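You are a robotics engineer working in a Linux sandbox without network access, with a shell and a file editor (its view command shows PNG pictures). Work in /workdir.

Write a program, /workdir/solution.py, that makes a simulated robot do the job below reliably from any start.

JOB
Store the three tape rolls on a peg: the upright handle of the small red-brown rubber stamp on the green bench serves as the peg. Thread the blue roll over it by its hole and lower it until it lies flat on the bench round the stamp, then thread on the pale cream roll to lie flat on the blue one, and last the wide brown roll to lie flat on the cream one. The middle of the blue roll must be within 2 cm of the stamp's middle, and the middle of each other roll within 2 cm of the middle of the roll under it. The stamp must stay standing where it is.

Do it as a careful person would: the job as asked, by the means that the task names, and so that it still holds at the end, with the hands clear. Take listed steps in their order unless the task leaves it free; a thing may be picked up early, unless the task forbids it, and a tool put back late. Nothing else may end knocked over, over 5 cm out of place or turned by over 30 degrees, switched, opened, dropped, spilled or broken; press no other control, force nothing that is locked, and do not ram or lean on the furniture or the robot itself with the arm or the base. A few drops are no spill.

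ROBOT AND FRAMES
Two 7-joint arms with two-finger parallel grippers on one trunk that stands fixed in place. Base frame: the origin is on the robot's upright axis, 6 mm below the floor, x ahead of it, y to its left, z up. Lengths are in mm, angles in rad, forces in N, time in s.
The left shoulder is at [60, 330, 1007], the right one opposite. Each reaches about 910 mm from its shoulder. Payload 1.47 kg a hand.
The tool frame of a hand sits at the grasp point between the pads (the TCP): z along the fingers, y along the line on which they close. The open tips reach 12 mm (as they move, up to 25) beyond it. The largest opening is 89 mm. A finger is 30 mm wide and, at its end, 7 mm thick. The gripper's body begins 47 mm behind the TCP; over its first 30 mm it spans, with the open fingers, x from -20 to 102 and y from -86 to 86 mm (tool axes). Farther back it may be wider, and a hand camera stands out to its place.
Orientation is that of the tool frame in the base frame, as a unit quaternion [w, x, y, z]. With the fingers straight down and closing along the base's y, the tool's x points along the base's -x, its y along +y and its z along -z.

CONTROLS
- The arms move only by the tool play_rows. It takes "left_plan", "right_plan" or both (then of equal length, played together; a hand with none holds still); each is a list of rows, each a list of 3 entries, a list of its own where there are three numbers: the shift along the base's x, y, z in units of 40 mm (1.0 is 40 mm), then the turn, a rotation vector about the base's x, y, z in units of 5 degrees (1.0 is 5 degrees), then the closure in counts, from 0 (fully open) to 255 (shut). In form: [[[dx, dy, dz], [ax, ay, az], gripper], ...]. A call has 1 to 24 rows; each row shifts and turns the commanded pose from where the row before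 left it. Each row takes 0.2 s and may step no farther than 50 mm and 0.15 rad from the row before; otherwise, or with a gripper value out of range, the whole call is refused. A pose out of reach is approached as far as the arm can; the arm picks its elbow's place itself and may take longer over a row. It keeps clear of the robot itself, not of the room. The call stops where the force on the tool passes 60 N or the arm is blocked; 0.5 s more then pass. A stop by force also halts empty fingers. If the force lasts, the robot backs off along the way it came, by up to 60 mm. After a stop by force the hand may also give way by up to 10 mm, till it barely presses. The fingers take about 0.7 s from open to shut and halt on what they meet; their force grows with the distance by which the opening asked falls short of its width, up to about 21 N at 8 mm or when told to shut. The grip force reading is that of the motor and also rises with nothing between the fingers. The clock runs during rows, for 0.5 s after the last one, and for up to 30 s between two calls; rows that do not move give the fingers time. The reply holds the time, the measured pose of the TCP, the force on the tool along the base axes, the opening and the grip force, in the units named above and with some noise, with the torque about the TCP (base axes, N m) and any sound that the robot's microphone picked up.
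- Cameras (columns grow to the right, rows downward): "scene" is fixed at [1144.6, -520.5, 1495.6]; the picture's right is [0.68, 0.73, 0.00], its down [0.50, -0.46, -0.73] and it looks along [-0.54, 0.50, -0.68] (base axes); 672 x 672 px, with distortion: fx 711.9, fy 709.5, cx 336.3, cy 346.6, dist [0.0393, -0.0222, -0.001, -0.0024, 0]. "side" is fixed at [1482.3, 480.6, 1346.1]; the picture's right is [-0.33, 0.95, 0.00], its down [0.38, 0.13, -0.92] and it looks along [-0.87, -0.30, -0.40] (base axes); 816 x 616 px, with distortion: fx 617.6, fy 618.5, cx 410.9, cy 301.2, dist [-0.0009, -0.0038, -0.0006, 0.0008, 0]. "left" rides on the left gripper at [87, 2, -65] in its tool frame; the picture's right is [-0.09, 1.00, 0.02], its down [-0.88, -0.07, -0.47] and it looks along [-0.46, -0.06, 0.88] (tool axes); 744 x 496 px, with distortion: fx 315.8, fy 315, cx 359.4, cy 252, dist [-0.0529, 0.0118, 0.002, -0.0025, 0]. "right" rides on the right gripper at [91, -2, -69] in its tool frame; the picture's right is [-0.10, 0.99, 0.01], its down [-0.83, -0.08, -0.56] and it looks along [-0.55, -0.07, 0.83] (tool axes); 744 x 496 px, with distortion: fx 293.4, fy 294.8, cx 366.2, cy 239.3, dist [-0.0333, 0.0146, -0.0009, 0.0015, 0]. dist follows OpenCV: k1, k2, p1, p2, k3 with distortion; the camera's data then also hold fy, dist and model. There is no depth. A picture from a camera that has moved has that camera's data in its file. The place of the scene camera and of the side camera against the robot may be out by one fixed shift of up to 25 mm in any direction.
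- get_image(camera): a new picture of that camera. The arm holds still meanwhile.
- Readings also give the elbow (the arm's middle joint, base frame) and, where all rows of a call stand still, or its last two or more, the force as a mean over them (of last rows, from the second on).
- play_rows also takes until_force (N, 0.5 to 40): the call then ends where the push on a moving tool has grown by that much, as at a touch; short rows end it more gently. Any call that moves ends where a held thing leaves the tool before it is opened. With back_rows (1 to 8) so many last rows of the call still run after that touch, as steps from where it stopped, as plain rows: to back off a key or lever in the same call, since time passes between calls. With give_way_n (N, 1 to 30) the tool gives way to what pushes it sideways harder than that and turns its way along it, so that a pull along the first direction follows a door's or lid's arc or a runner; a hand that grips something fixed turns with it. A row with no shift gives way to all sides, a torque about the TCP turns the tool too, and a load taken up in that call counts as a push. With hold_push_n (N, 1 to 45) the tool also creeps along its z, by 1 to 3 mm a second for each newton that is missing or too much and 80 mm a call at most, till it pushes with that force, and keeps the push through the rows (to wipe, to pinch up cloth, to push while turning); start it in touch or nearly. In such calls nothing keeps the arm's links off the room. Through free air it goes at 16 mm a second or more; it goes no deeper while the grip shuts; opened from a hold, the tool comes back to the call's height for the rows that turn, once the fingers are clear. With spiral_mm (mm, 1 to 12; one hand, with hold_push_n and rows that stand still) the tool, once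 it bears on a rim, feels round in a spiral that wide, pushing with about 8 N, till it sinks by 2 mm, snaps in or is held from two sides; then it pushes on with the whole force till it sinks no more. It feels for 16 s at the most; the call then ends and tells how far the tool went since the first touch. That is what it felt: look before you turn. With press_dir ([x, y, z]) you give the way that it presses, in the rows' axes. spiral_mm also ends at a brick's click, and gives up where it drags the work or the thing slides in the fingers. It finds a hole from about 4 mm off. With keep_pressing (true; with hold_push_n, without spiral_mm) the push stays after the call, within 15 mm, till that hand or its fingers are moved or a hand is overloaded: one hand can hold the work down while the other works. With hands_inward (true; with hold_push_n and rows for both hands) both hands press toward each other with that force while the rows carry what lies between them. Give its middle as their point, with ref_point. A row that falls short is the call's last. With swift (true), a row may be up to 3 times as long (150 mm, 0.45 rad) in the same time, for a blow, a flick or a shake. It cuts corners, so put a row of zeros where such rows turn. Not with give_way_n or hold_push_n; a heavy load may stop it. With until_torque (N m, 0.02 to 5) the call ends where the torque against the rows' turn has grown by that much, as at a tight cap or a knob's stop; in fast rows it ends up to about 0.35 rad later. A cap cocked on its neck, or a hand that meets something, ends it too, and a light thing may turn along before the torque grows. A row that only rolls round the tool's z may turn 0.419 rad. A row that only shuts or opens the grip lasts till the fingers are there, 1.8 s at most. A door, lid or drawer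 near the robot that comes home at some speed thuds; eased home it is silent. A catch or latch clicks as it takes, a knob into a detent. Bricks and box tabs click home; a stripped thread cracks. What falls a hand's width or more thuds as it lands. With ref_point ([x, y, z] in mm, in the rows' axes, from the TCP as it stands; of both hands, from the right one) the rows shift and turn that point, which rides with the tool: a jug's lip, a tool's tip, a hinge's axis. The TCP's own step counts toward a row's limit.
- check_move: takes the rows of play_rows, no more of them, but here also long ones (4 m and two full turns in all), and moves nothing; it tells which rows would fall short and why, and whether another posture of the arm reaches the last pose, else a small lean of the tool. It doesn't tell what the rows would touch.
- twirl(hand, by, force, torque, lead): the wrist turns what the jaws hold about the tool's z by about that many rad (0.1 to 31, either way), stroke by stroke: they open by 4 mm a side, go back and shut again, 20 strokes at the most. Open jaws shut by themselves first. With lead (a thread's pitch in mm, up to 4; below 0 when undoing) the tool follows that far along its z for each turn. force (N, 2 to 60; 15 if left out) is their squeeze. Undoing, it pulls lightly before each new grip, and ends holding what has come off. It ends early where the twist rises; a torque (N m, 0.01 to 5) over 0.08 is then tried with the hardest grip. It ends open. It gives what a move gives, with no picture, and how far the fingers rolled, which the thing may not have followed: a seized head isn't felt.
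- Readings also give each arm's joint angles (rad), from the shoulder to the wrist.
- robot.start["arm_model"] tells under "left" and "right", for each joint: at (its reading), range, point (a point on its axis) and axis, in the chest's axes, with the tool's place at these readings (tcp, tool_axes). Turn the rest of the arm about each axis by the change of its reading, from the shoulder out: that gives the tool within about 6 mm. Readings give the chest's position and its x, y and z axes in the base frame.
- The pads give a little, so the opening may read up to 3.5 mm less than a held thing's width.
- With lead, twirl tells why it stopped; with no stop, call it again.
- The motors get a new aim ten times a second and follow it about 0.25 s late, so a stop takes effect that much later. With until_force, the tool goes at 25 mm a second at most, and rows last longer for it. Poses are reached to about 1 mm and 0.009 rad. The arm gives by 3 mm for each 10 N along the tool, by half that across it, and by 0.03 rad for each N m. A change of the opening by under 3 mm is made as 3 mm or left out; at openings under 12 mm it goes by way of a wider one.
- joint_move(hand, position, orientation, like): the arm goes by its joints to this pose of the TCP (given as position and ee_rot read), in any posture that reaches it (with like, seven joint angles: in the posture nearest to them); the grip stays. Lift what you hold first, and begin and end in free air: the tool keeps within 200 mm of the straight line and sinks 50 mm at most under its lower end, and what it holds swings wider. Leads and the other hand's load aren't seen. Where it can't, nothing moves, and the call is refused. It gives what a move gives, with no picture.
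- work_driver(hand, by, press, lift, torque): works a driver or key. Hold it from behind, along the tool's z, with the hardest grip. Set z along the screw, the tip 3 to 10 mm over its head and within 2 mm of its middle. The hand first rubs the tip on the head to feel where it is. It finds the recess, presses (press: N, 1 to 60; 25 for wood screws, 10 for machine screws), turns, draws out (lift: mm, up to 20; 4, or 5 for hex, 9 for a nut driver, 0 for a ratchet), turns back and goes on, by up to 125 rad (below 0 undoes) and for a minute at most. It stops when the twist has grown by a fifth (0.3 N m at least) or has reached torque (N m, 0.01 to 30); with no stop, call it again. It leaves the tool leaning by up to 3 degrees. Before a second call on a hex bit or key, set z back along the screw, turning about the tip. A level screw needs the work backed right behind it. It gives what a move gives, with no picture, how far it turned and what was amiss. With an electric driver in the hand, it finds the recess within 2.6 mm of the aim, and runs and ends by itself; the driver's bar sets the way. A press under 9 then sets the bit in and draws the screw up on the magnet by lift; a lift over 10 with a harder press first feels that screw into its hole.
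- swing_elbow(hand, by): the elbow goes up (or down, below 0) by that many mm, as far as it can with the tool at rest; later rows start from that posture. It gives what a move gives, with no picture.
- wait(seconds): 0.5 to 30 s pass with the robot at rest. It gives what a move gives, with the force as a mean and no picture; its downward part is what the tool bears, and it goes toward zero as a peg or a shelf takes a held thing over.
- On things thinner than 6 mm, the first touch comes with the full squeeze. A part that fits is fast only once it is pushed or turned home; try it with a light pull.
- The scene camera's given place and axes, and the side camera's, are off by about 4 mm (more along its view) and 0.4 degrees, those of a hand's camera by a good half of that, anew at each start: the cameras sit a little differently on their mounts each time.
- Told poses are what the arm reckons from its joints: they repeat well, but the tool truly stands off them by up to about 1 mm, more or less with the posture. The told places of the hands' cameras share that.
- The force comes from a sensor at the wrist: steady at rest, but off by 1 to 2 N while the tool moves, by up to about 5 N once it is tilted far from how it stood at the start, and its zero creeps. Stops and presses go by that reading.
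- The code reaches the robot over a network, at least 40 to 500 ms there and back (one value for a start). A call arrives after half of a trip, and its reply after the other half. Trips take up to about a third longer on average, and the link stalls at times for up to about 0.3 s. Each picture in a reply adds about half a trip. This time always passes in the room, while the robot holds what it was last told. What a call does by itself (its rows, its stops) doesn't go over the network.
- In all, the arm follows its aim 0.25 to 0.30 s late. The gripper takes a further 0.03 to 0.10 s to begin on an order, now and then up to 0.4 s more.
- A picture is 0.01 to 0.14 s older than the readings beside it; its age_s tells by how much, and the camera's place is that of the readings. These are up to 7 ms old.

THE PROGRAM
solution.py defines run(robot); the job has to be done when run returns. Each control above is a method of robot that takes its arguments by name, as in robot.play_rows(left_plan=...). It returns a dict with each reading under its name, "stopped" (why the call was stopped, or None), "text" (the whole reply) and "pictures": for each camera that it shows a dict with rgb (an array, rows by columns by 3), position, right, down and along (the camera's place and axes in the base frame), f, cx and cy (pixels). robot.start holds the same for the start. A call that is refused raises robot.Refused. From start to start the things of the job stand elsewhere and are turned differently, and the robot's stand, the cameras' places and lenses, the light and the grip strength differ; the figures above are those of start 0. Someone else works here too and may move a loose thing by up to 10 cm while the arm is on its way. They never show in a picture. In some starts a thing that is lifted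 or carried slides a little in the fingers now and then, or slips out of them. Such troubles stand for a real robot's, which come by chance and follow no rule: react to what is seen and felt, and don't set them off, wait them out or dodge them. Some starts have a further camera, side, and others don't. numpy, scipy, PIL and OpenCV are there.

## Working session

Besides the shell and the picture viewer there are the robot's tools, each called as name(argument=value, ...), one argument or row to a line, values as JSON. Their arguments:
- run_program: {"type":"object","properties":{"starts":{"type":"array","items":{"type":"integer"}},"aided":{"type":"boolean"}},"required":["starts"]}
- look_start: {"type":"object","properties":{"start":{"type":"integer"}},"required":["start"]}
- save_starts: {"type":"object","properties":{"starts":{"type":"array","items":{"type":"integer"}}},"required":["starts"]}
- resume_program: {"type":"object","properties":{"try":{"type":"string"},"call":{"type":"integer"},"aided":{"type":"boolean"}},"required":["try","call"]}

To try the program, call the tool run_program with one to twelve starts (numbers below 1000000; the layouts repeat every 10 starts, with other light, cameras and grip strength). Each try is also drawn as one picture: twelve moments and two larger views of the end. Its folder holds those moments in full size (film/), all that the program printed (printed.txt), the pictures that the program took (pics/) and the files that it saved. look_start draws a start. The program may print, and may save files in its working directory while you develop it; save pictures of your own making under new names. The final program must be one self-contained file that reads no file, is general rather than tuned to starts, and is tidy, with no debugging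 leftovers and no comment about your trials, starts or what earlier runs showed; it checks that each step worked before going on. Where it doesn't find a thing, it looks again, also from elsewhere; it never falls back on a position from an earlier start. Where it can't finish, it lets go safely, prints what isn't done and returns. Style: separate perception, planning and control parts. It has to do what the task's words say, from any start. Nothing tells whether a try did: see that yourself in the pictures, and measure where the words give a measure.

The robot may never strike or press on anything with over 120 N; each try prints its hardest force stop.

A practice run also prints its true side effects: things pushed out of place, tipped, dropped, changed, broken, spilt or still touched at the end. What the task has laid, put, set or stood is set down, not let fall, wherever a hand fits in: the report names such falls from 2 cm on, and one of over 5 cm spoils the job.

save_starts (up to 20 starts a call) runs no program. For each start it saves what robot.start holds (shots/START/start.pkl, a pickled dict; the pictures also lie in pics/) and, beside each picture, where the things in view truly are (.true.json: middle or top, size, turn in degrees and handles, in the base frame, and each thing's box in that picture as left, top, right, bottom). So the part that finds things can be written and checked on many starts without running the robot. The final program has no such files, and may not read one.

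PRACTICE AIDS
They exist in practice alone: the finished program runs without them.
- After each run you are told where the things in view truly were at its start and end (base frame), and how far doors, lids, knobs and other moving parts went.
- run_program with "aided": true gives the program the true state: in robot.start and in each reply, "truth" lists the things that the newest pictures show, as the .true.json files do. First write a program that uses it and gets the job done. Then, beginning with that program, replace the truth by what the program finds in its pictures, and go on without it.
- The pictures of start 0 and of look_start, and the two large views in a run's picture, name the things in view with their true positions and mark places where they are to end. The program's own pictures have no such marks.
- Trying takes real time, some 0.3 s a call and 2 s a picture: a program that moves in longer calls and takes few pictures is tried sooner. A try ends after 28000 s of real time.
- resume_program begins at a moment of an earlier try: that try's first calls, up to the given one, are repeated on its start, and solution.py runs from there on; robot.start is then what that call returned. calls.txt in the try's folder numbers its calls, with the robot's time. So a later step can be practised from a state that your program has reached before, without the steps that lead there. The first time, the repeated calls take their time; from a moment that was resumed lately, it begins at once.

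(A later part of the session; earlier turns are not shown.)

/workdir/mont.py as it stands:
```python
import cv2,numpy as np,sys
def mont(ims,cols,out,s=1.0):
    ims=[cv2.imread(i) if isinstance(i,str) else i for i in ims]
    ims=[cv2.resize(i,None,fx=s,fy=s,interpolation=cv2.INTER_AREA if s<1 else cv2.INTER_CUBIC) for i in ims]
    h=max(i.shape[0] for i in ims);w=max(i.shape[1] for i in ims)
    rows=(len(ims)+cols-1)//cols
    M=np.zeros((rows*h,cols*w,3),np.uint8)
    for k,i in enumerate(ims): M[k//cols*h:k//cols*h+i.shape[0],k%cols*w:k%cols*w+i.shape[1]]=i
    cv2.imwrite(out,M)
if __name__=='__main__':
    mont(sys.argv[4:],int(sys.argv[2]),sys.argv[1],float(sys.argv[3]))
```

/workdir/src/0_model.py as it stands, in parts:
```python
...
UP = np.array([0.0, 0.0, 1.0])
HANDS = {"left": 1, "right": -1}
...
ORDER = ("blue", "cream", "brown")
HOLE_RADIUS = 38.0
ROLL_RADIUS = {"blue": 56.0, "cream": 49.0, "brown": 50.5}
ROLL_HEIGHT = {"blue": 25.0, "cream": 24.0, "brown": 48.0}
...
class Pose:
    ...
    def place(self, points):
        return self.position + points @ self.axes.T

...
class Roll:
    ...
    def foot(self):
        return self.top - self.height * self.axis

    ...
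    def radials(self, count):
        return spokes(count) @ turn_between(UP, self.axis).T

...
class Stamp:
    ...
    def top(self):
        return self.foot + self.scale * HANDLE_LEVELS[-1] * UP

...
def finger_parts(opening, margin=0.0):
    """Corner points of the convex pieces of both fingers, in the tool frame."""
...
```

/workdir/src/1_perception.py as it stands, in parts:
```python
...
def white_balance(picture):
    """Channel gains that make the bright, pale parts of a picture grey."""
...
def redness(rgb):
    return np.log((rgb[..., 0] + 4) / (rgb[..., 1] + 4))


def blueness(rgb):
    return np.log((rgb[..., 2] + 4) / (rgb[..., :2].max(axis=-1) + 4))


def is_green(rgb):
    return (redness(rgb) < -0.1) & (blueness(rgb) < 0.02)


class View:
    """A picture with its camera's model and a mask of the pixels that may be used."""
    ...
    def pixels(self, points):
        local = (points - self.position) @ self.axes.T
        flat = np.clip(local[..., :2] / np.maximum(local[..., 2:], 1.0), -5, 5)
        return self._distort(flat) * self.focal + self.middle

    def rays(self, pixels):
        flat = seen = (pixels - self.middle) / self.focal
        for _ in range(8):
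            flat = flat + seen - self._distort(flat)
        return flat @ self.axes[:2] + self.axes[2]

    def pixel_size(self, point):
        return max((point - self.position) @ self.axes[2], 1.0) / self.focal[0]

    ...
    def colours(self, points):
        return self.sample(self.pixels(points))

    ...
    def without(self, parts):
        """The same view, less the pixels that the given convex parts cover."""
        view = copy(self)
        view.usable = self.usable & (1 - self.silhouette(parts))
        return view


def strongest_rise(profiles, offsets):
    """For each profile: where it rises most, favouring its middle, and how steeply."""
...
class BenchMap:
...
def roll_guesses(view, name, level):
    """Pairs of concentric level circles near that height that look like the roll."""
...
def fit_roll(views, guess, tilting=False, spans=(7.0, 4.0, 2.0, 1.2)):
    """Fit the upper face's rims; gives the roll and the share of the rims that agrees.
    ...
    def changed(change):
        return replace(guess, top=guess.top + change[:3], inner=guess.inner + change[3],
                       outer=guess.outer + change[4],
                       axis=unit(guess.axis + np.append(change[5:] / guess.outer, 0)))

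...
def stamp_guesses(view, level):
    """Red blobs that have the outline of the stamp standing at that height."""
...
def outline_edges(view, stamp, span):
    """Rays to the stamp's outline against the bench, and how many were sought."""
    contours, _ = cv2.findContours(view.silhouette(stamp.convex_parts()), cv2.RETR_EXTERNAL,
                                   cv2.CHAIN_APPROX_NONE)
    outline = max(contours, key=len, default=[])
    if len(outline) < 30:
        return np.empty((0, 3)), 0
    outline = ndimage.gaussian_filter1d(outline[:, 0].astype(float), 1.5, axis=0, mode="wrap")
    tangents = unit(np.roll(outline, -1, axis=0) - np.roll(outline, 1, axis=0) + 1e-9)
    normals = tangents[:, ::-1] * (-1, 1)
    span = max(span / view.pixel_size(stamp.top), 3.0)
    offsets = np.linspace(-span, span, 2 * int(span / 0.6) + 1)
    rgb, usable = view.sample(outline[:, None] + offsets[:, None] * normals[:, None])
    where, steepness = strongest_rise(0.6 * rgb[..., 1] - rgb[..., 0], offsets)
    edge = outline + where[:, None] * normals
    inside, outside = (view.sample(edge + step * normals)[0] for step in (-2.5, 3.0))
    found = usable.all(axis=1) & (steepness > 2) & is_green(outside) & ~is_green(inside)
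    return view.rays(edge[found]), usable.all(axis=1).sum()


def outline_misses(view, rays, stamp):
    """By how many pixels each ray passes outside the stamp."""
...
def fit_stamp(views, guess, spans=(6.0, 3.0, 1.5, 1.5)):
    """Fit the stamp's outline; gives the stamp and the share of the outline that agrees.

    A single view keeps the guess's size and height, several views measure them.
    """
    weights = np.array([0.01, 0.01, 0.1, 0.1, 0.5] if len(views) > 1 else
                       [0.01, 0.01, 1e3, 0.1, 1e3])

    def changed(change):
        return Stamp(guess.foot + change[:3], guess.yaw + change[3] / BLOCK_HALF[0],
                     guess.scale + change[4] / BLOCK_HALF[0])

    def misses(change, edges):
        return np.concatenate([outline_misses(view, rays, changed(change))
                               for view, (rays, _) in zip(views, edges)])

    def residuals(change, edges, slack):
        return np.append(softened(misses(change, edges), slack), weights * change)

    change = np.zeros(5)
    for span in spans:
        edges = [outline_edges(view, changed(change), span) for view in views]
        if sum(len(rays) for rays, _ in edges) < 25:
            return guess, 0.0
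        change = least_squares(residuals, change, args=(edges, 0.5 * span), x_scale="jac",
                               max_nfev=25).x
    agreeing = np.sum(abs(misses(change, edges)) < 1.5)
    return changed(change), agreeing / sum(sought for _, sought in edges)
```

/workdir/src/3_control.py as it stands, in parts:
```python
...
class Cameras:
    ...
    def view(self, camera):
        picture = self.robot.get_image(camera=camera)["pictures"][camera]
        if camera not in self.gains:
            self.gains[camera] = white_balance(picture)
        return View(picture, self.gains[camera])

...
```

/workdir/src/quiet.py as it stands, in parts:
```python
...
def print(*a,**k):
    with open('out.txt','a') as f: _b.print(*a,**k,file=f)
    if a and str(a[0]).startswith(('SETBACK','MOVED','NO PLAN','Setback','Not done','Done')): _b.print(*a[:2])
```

```bash
cd /workdir; cat > off.py <<'E'
import glob,json,pickle,time,sys
exec(''.join(open(f).read() for f in sorted(glob.glob('/workdir/src/[0-3]*.py'))))
np.set_printoptions(precision=2,suppress=True,linewidth=200)
def pic(f):
    p=json.load(open(f[:-4]+'.json'));p['rgb']=cv2.imread(f)[...,::-1].copy();return p
def thing(n,t):
    if n=='stamp': return Stamp(np.array([*t['centre'][:2],t['foot_top_z'][0]]),np.radians(t['yaw']))
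    return Roll(n,np.array(t['centre'])+ROLL_HEIGHT[n]/2*UP,38,ROLL_RADIUS[n])
def load(d):
    log=pickle.load(open(d+'/log.pkl','rb'))
    fs=[f for f in sorted(glob.glob(d+'/pics/*.png')) if '/000_' not in f and ('left' in f or 'right' in f)]
    G={h:white_balance(pic(d+f'/pics/000_{h}.png')) for h in HANDS}
    for e,f in zip(log,fs):
        p=pic(f);assert np.allclose(p['position'],e['cam'],atol=.2)
        e['pose']=Pose(e['pos'],e['axes']);e['f']=f
        e['view']=View(p,G[e['hand']]).without([e['pose'].place(q) for q in finger_parts(e['opening'],3.)])
        e['T']={n:thing(n,t) for n,t in e['truth'].items()}
    return log
def stats(S):
    for k,x in S.items():
        x=np.array(x);print(k,len(x),'\n  min',x.min(0),'\n  med',np.median(x,0),'\n  max',x.max(0))
DIRS=sorted(glob.glob('/workdir/runs/00[56]_*'))
E
cat > t1.py <<'E'
from off import *
S={};rng=np.random.default_rng(0)
for d in DIRS:
    L=load(d)
    for i,e in enumerate(L):
        v=e['view'];n=e['name'];T=e['T']
        if e['tag']=='lookout' and i<2:
            for n in ORDER:
                r=T[n];rgb,u=v.colours(r.top+(.35*38+.65*r.outer)*r.radials(60))
                if u.mean()>.3:
                    c=np.median(rgb[u],0);g=np.median(v.rgb[is_green(v.rgb)],0);S.setdefault('col '+n,[]).append([redness(c),blueness(c),c[1]/g[1],redness(g),blueness(g)])
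                t=time.time();gs=roll_guesses(v,n,r.top[2]);t=time.time()-t
                er=[round(float(np.linalg.norm(g.top-r.top))) for g in gs]
                if len(er)!=1 or er[0]>25: print(e['f'][14:],n,er,round(u.mean(),1))
            t2=time.time();gs=stamp_guesses(v,T['stamp'].foot[2]);t2=time.time()-t2
            er=[round(float(np.linalg.norm(g.top-T['stamp'].top))) for g in gs]
            if len(er)!=1 or er[0]>8: print(e['f'][14:],'stamp',er)
            S.setdefault('time',[]).append([t,t2])
        if e['tag']=='roll2' or e['tag']=='peg2' and n!='blue':
            if e['tag']=='peg2': n=ORDER[ORDER.index(n)-1]
            r,s=fit_roll([L[i-1]['view'],v],replace(T[n],top=T[n].top+rng.normal(0,1.5,3)))
            S.setdefault(e['tag']+n,[]).append([*(r.top-T[n].top),r.inner,r.outer,s])
        if e['tag']=='peg2' and e['name']=='blue':
            t=T['stamp'];r,s=fit_stamp([L[i-1]['view'],v],replace(t,foot=t.foot+rng.normal(0,1.5,3)))
            S.setdefault('stamp',[]).append([*(r.foot-t.foot),np.degrees(r.yaw-t.yaw),r.scale,s])
        if e['tag'] in('grip','lift','above','mid'):
            r,s=fit_roll([v],T[n],True)
            S.setdefault('held'+n,[]).append([*(r.top-T[n].top),np.degrees(r.tilt)-e['truth'][n]['tilt'],s])
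stats(S)
E
python3 t1.py
```

```text
005_start0/pics/009_left.png cream [1, 308, 487] 1.0
005_start0/pics/009_left.png brown [] 0.3
005_start0/pics/010_right.png cream [5, 302, 343] 1.0
005_start2/pics/009_left.png cream [1, 517, 335] 0.6
005_start2/pics/010_right.png cream [14, 352, 579] 1.0
005_start4/pics/009_left.png cream [2, 224, 168] 1.0
005_start4/pics/010_right.png cream [14, 350, 609] 1.0
006_start1/pics/009_left.png cream [17, 283, 453] 1.0
006_start1/pics/010_right.png cream [2, 265, 369] 1.0
006_start1/pics/010_right.png brown [21, 55] 0.4
006_start10/pics/010_left.png cream [16, 309, 229] 1.0
006_start10/pics/011_right.png cream [15, 291, 389] 1.0
006_start10/pics/011_right.png brown [15, 44] 1.0
006_start11/pics/009_left.png cream [19, 282, 453] 1.0
006_start11/pics/010_right.png cream [3, 279, 368] 1.0
006_start11/pics/010_right.png brown [19, 56] 0.5
006_start14/pics/009_left.png cream [6, 226, 534] 1.0
006_start14/pics/010_right.png cream [5, 336, 661] 1.0
006_start3/pics/010_left.png cream [16, 370, 540] 1.0
006_start3/pics/011_right.png cream [344, 527, 421] 0.2
006_start3/pics/011_right.png brown [20, 143] 1.0
006_start5/pics/009_left.png cream [8, 380, 555] 1.0
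006_start5/pics/009_left.png brown [] 0.2
006_start5/pics/010_right.png cream [13, 364, 646] 0.7
006_start6/pics/009_left.png cream [19, 303, 361] 1.0
006_start6/pics/009_left.png brown [1, 103] 1.0
006_start6/pics/010_right.png cream [278, 553, 542] 0.0
006_start6/pics/010_right.png brown [1, 296] 0.6
006_start7/pics/009_left.png cream [2, 597, 397] 1.0
006_start7/pics/010_right.png cream [51, 403, 484] 0.4
006_start8/pics/010_left.png cream [20, 553, 693] 1.0
006_start8/pics/011_right.png blue [2, 459] 1.0
006_start8/pics/011_right.png cream [4, 355, 586] 0.7
006_start9/pics/009_left.png cream [] 0.1
006_start9/pics/010_right.png cream [15, 145, 569] 1.0
col blue 26 
  min [-0.44  0.32  1.43 -0.49 -0.27] 
  med [-0.28  0.48  1.79 -0.39 -0.18] 
  max [-0.2   0.62  2.02 -0.32 -0.08]
col cream 23 
  min [-0.06 -0.18  2.19 -0.49 -0.27] 
  med [-0.02 -0.12  3.45 -0.39 -0.18] 
  max [ 0.01 -0.06  3.97 -0.32 -0.08]
time 26 
  min [0.09 0.03] 
  med [0.09 0.03] 
  max [0.1  0.03]
col brown 24 
  min [ 0.08 -0.47  1.05 -0.49 -0.27] 
  med [ 0.14 -0.35  1.89 -0.38 -0.19] 
  max [ 0.19 -0.22  2.53 -0.32 -0.08]
stamp 13 
  min [-2.88 -1.89 -6.74 -1.61  1.    0.91] 
  med [-1.23 -0.06 -0.06 -0.53  1.01  0.97] 
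  max [ 2.61  3.24 11.66  1.48  1.02  0.99]
roll2blue 13 
  min [-3.88 -1.52 -2.59 37.33 55.84  0.96] 
  med [-1.2  -0.19  0.19 37.58 56.13  0.99] 
  max [ 2.92  2.79  8.57 37.97 56.72  1.  ]
heldblue 46 
  min [-4.57 -2.97 -3.16 -0.15  0.88] 
  med [-1.69 -0.53  0.99  0.81  0.95] 
  max [2.4  3.09 9.32 2.04 1.  ]
peg2blue 11 
  min [-3.66 -2.67 -1.96 37.21 55.83  0.95] 
  med [-1.39  0.16  1.68 37.58 56.26  0.95] 
  max [ 2.01  3.94  8.83 37.96 56.98  0.96]
roll2cream 11 
  min [-4.12 -2.88 -2.3  37.16 49.32  0.94] 
  med [-1.57  0.68  0.48 37.46 49.87  0.98] 
  max [ 1.96  3.97 11.2  37.91 50.71  1.  ]
heldcream 44 
  min [-6.73 -5.01 -1.53  0.05  0.66] 
  med [-3.83 -0.85  2.48  4.4   0.84] 
  max [ 3.21  3.31 10.53  7.61  0.92]
peg2cream 11 
  min [-3.2  -1.44 -6.88 37.24 49.71  1.  ] 
  med [-0.26  0.03  0.49 37.58 50.06  1.  ] 
  max [ 3.56  2.44  5.54 37.91 50.67  1.  ]
roll2brown 11 
  min [-4.09 -1.24 -5.41 37.29 51.43  0.83] 
  med [-0.26  0.52  1.46 37.46 51.65  0.99] 
  max [ 3.37  2.32  6.02 37.83 51.96  1.  ]
heldbrown 44 
  min [-7.35 -1.49 -5.97  3.98  0.56] 
  med [-3.38  0.86  1.74  5.68  0.68] 
  max [5.78 4.13 8.08 7.02 0.74]
```

```bash
cd /workdir; python3 - <<'E'
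import re
p='src/0_model.py';s=open(p).read()
s=s.replace('HOLE_RADIUS = 38.0','HOLE_RADIUS = 37.5').replace('"cream": 49.0, "brown": 50.5','"cream": 50.0, "brown": 51.7')
open(p,'w').write(s)
p='src/1_perception.py';s=open(p).read()
s=s.replace('''    """Rays to the stamp's outline against the bench, and how many were sought."""''','''    """Rays to the edges between red and anything else near the stamp's expected outline."""''')
s=s.replace("return np.empty((0, 3)), 0","return np.empty((0, 3))")
s=s.replace("strongest_rise(0.6 * rgb[..., 1] - rgb[..., 0], offsets)","strongest_rise(-np.clip(redness(rgb), -0.1, 0.6), offsets)")
s=s.replace('''    found = usable.all(axis=1) & (steepness > 2) & is_green(outside) & ~is_green(inside)
    return view.rays(edge[found]), usable.all(axis=1).sum()''','''    found = usable.all(axis=1) & (steepness > 0.03) & is_red(inside) & ~is_red(outside)
    return view.rays(edge[found])''')
s=s.replace('''def is_green(rgb):''','''def is_red(rgb):
    return redness(rgb) > 0.3


def is_green(rgb):''')
s=s.replace("for view, (rays, _) in zip(views, edges)])","for view, rays in zip(views, edges)])").replace("sum(len(rays) for rays, _ in edges) < 25","sum(map(len, edges)) < 20")
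s=s.replace('''    return changed(change), agreeing / sum(sought for _, sought in edges)''','''    return changed(change), agreeing / sum(1 / view.pixel_size(guess.top) for view in views)''')
s=s.replace("gives the stamp and the share of the outline that agrees.","gives the stamp and the length of outline that agrees, per view.")
open(p,'w').write(s)
E
sed -i 's/,38,ROLL_RADIUS/,HOLE_RADIUS,ROLL_RADIUS/' off.py
cat > t2.py <<'E'
from off import *
from mont import mont
S={};rng=np.random.default_rng(0);ims=[]
def draw(v,st):
    im=np.clip(v.rgb*1.5,0,255).astype(np.uint8)[...,::-1].copy();im[v.usable==0]//=2
    c=v.pixels(st.foot+50*UP);k=v.pixel_size(st.top)*3.2
    M=np.array([[k,0,125-k*c[0]],[0,k,125-k*c[1]]]);im=cv2.warpAffine(im,M,(250,250))
    r=outline_edges(v,st,1.5);m=outline_misses(v,r,st)
    for q,mm in zip(v.pixels(v.position+100*r),m): cv2.circle(im,tuple(np.round(M@[*q,1]).astype(int)),1,(0,255,0) if abs(mm)<.7 else (0,255,255) if mm>0 else (255,0,255),-1)
    return im
for d in DIRS:
    L=load(d)
    for i,e in enumerate(L):
        v=e['view'];n=e['name'];T=e['T'];t=T['stamp']
        if e['tag']=='peg2':
            st,s=fit_stamp([L[i-1]['view'],v],replace(t,foot=t.foot+rng.normal(0,1.5,3)))
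            S.setdefault('stamp'+n,[]).append([*(st.foot-t.foot),np.degrees(st.yaw-t.yaw),st.scale,s])
            if d in DIRS[:2]: ims.append(draw(L[i-1]['view'],st));ims.append(draw(v,st))
        if e['tag']=='roll2': R,s=fit_roll([L[i-1]['view'],v],T[n]);b=R.top-T[n].top
        if e['tag'] in('above','mid'):
            r,s=fit_roll([v],replace(R,top=T[n].top+b),True)
            S.setdefault('held'+n,[]).append([*(r.top-T[n].top-b),np.degrees(r.tilt)-e['truth'][n]['tilt'],s])
            s2,s=fit_stamp([v],st,(4,2,1))
            S.setdefault(e['tag']+n,[]).append([*(r.top-T[n].top-(st.foot-t.foot)),*(r.top-T[n].top-(s2.foot-t.foot))[:2],s])
            if d in DIRS[:2]: ims.append(draw(v,s2))
stats(S);mont(ims,8,'v/a.png')
E
python3 t2.py
```

```text
stampblue 13 
  min [ -2.88  -2.05  -6.85  -1.37   1.   102.3 ] 
  med [ -1.28  -0.37  -0.1   -0.19   1.02 107.32] 
  max [  2.52   3.1   12.07   0.59   1.03 118.43]
heldblue 22 
  min [-0.33 -1.6  -0.87 -0.6   0.93] 
  med [ 0.59 -0.2   0.09  0.1   0.99] 
  max [1.42 1.   0.61 1.43 1.  ]
aboveblue 11 
  min [-0.41 -0.58 -3.46  0.05 -0.92  0.  ] 
  med [ 0.48 -0.01 -0.02  0.64 -0.13 23.19] 
  max [ 1.3   0.91  0.93  1.98  0.53 44.61]
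midblue 11 
  min [-0.74 -0.87 -3.25 -0.76 -0.69 18.9 ] 
  med [ 0.38 -0.01  0.26 -0.28 -0.12 35.57] 
  max [ 0.89  0.55  0.86  1.39  0.6  40.44]
stampcream 11 
  min [-5.15 -2.88 -7.39 -4.    0.98 62.01] 
  med [-1.09 -0.28  1.36  0.63  1.02 88.72] 
  max [ 1.76  3.41 10.88  1.32  1.09 95.86]
heldcream 22 
  min [-0.94 -2.13 -0.97 -0.46  0.89] 
  med [0.33 0.04 0.07 0.49 0.93] 
  max [1.92 1.47 1.13 2.17 1.  ]
abovecream 11 
  min [-1.36 -1.3  -3.77 -2.37 -1.3   0.  ] 
  med [ 0.08  0.54 -0.11 -0.62 -0.13 23.36] 
  max [ 1.74  2.04  7.51  2.46  1.39 37.77]
midcream 11 
  min [-1.61 -1.17 -3.5  -2.77 -1.28 24.26] 
  med [ 0.15  0.52 -0.16 -0.52  0.64 31.51] 
  max [ 1.63  1.78  8.62  5.85  1.33 44.98]
stampbrown 11 
  min [ -3.51  -5.98 -26.37 -19.53   1.02  36.91] 
  med [ 1.08  1.22 -2.38 -0.03  1.03 45.22] 
  max [ 5.83  3.56  1.5   4.48  1.11 56.59]
heldbrown 22 
  min [-1.   -2.04 -0.49 -0.78  0.91] 
  med [-0.18  0.17  0.15  0.33  0.98] 
  max [1.35 1.61 0.91 1.95 1.  ]
abovebrown 11 
  min [-4.35 -1.97  0.74 -4.35 -1.97  0.  ] 
  med [-0.41 -1.01  3.8  -0.41 -1.01  0.  ] 
  max [ 1.2   4.62 21.2   1.2   4.62  0.  ]
midbrown 11 
  min [-4.44 -1.93  0.81 -4.05 -1.52  0.  ] 
  med [-0.09 -0.91  3.83 -0.09 -0.91 12.8 ] 
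  max [ 0.97  5.41 20.73  1.8   5.41 30.63]
```

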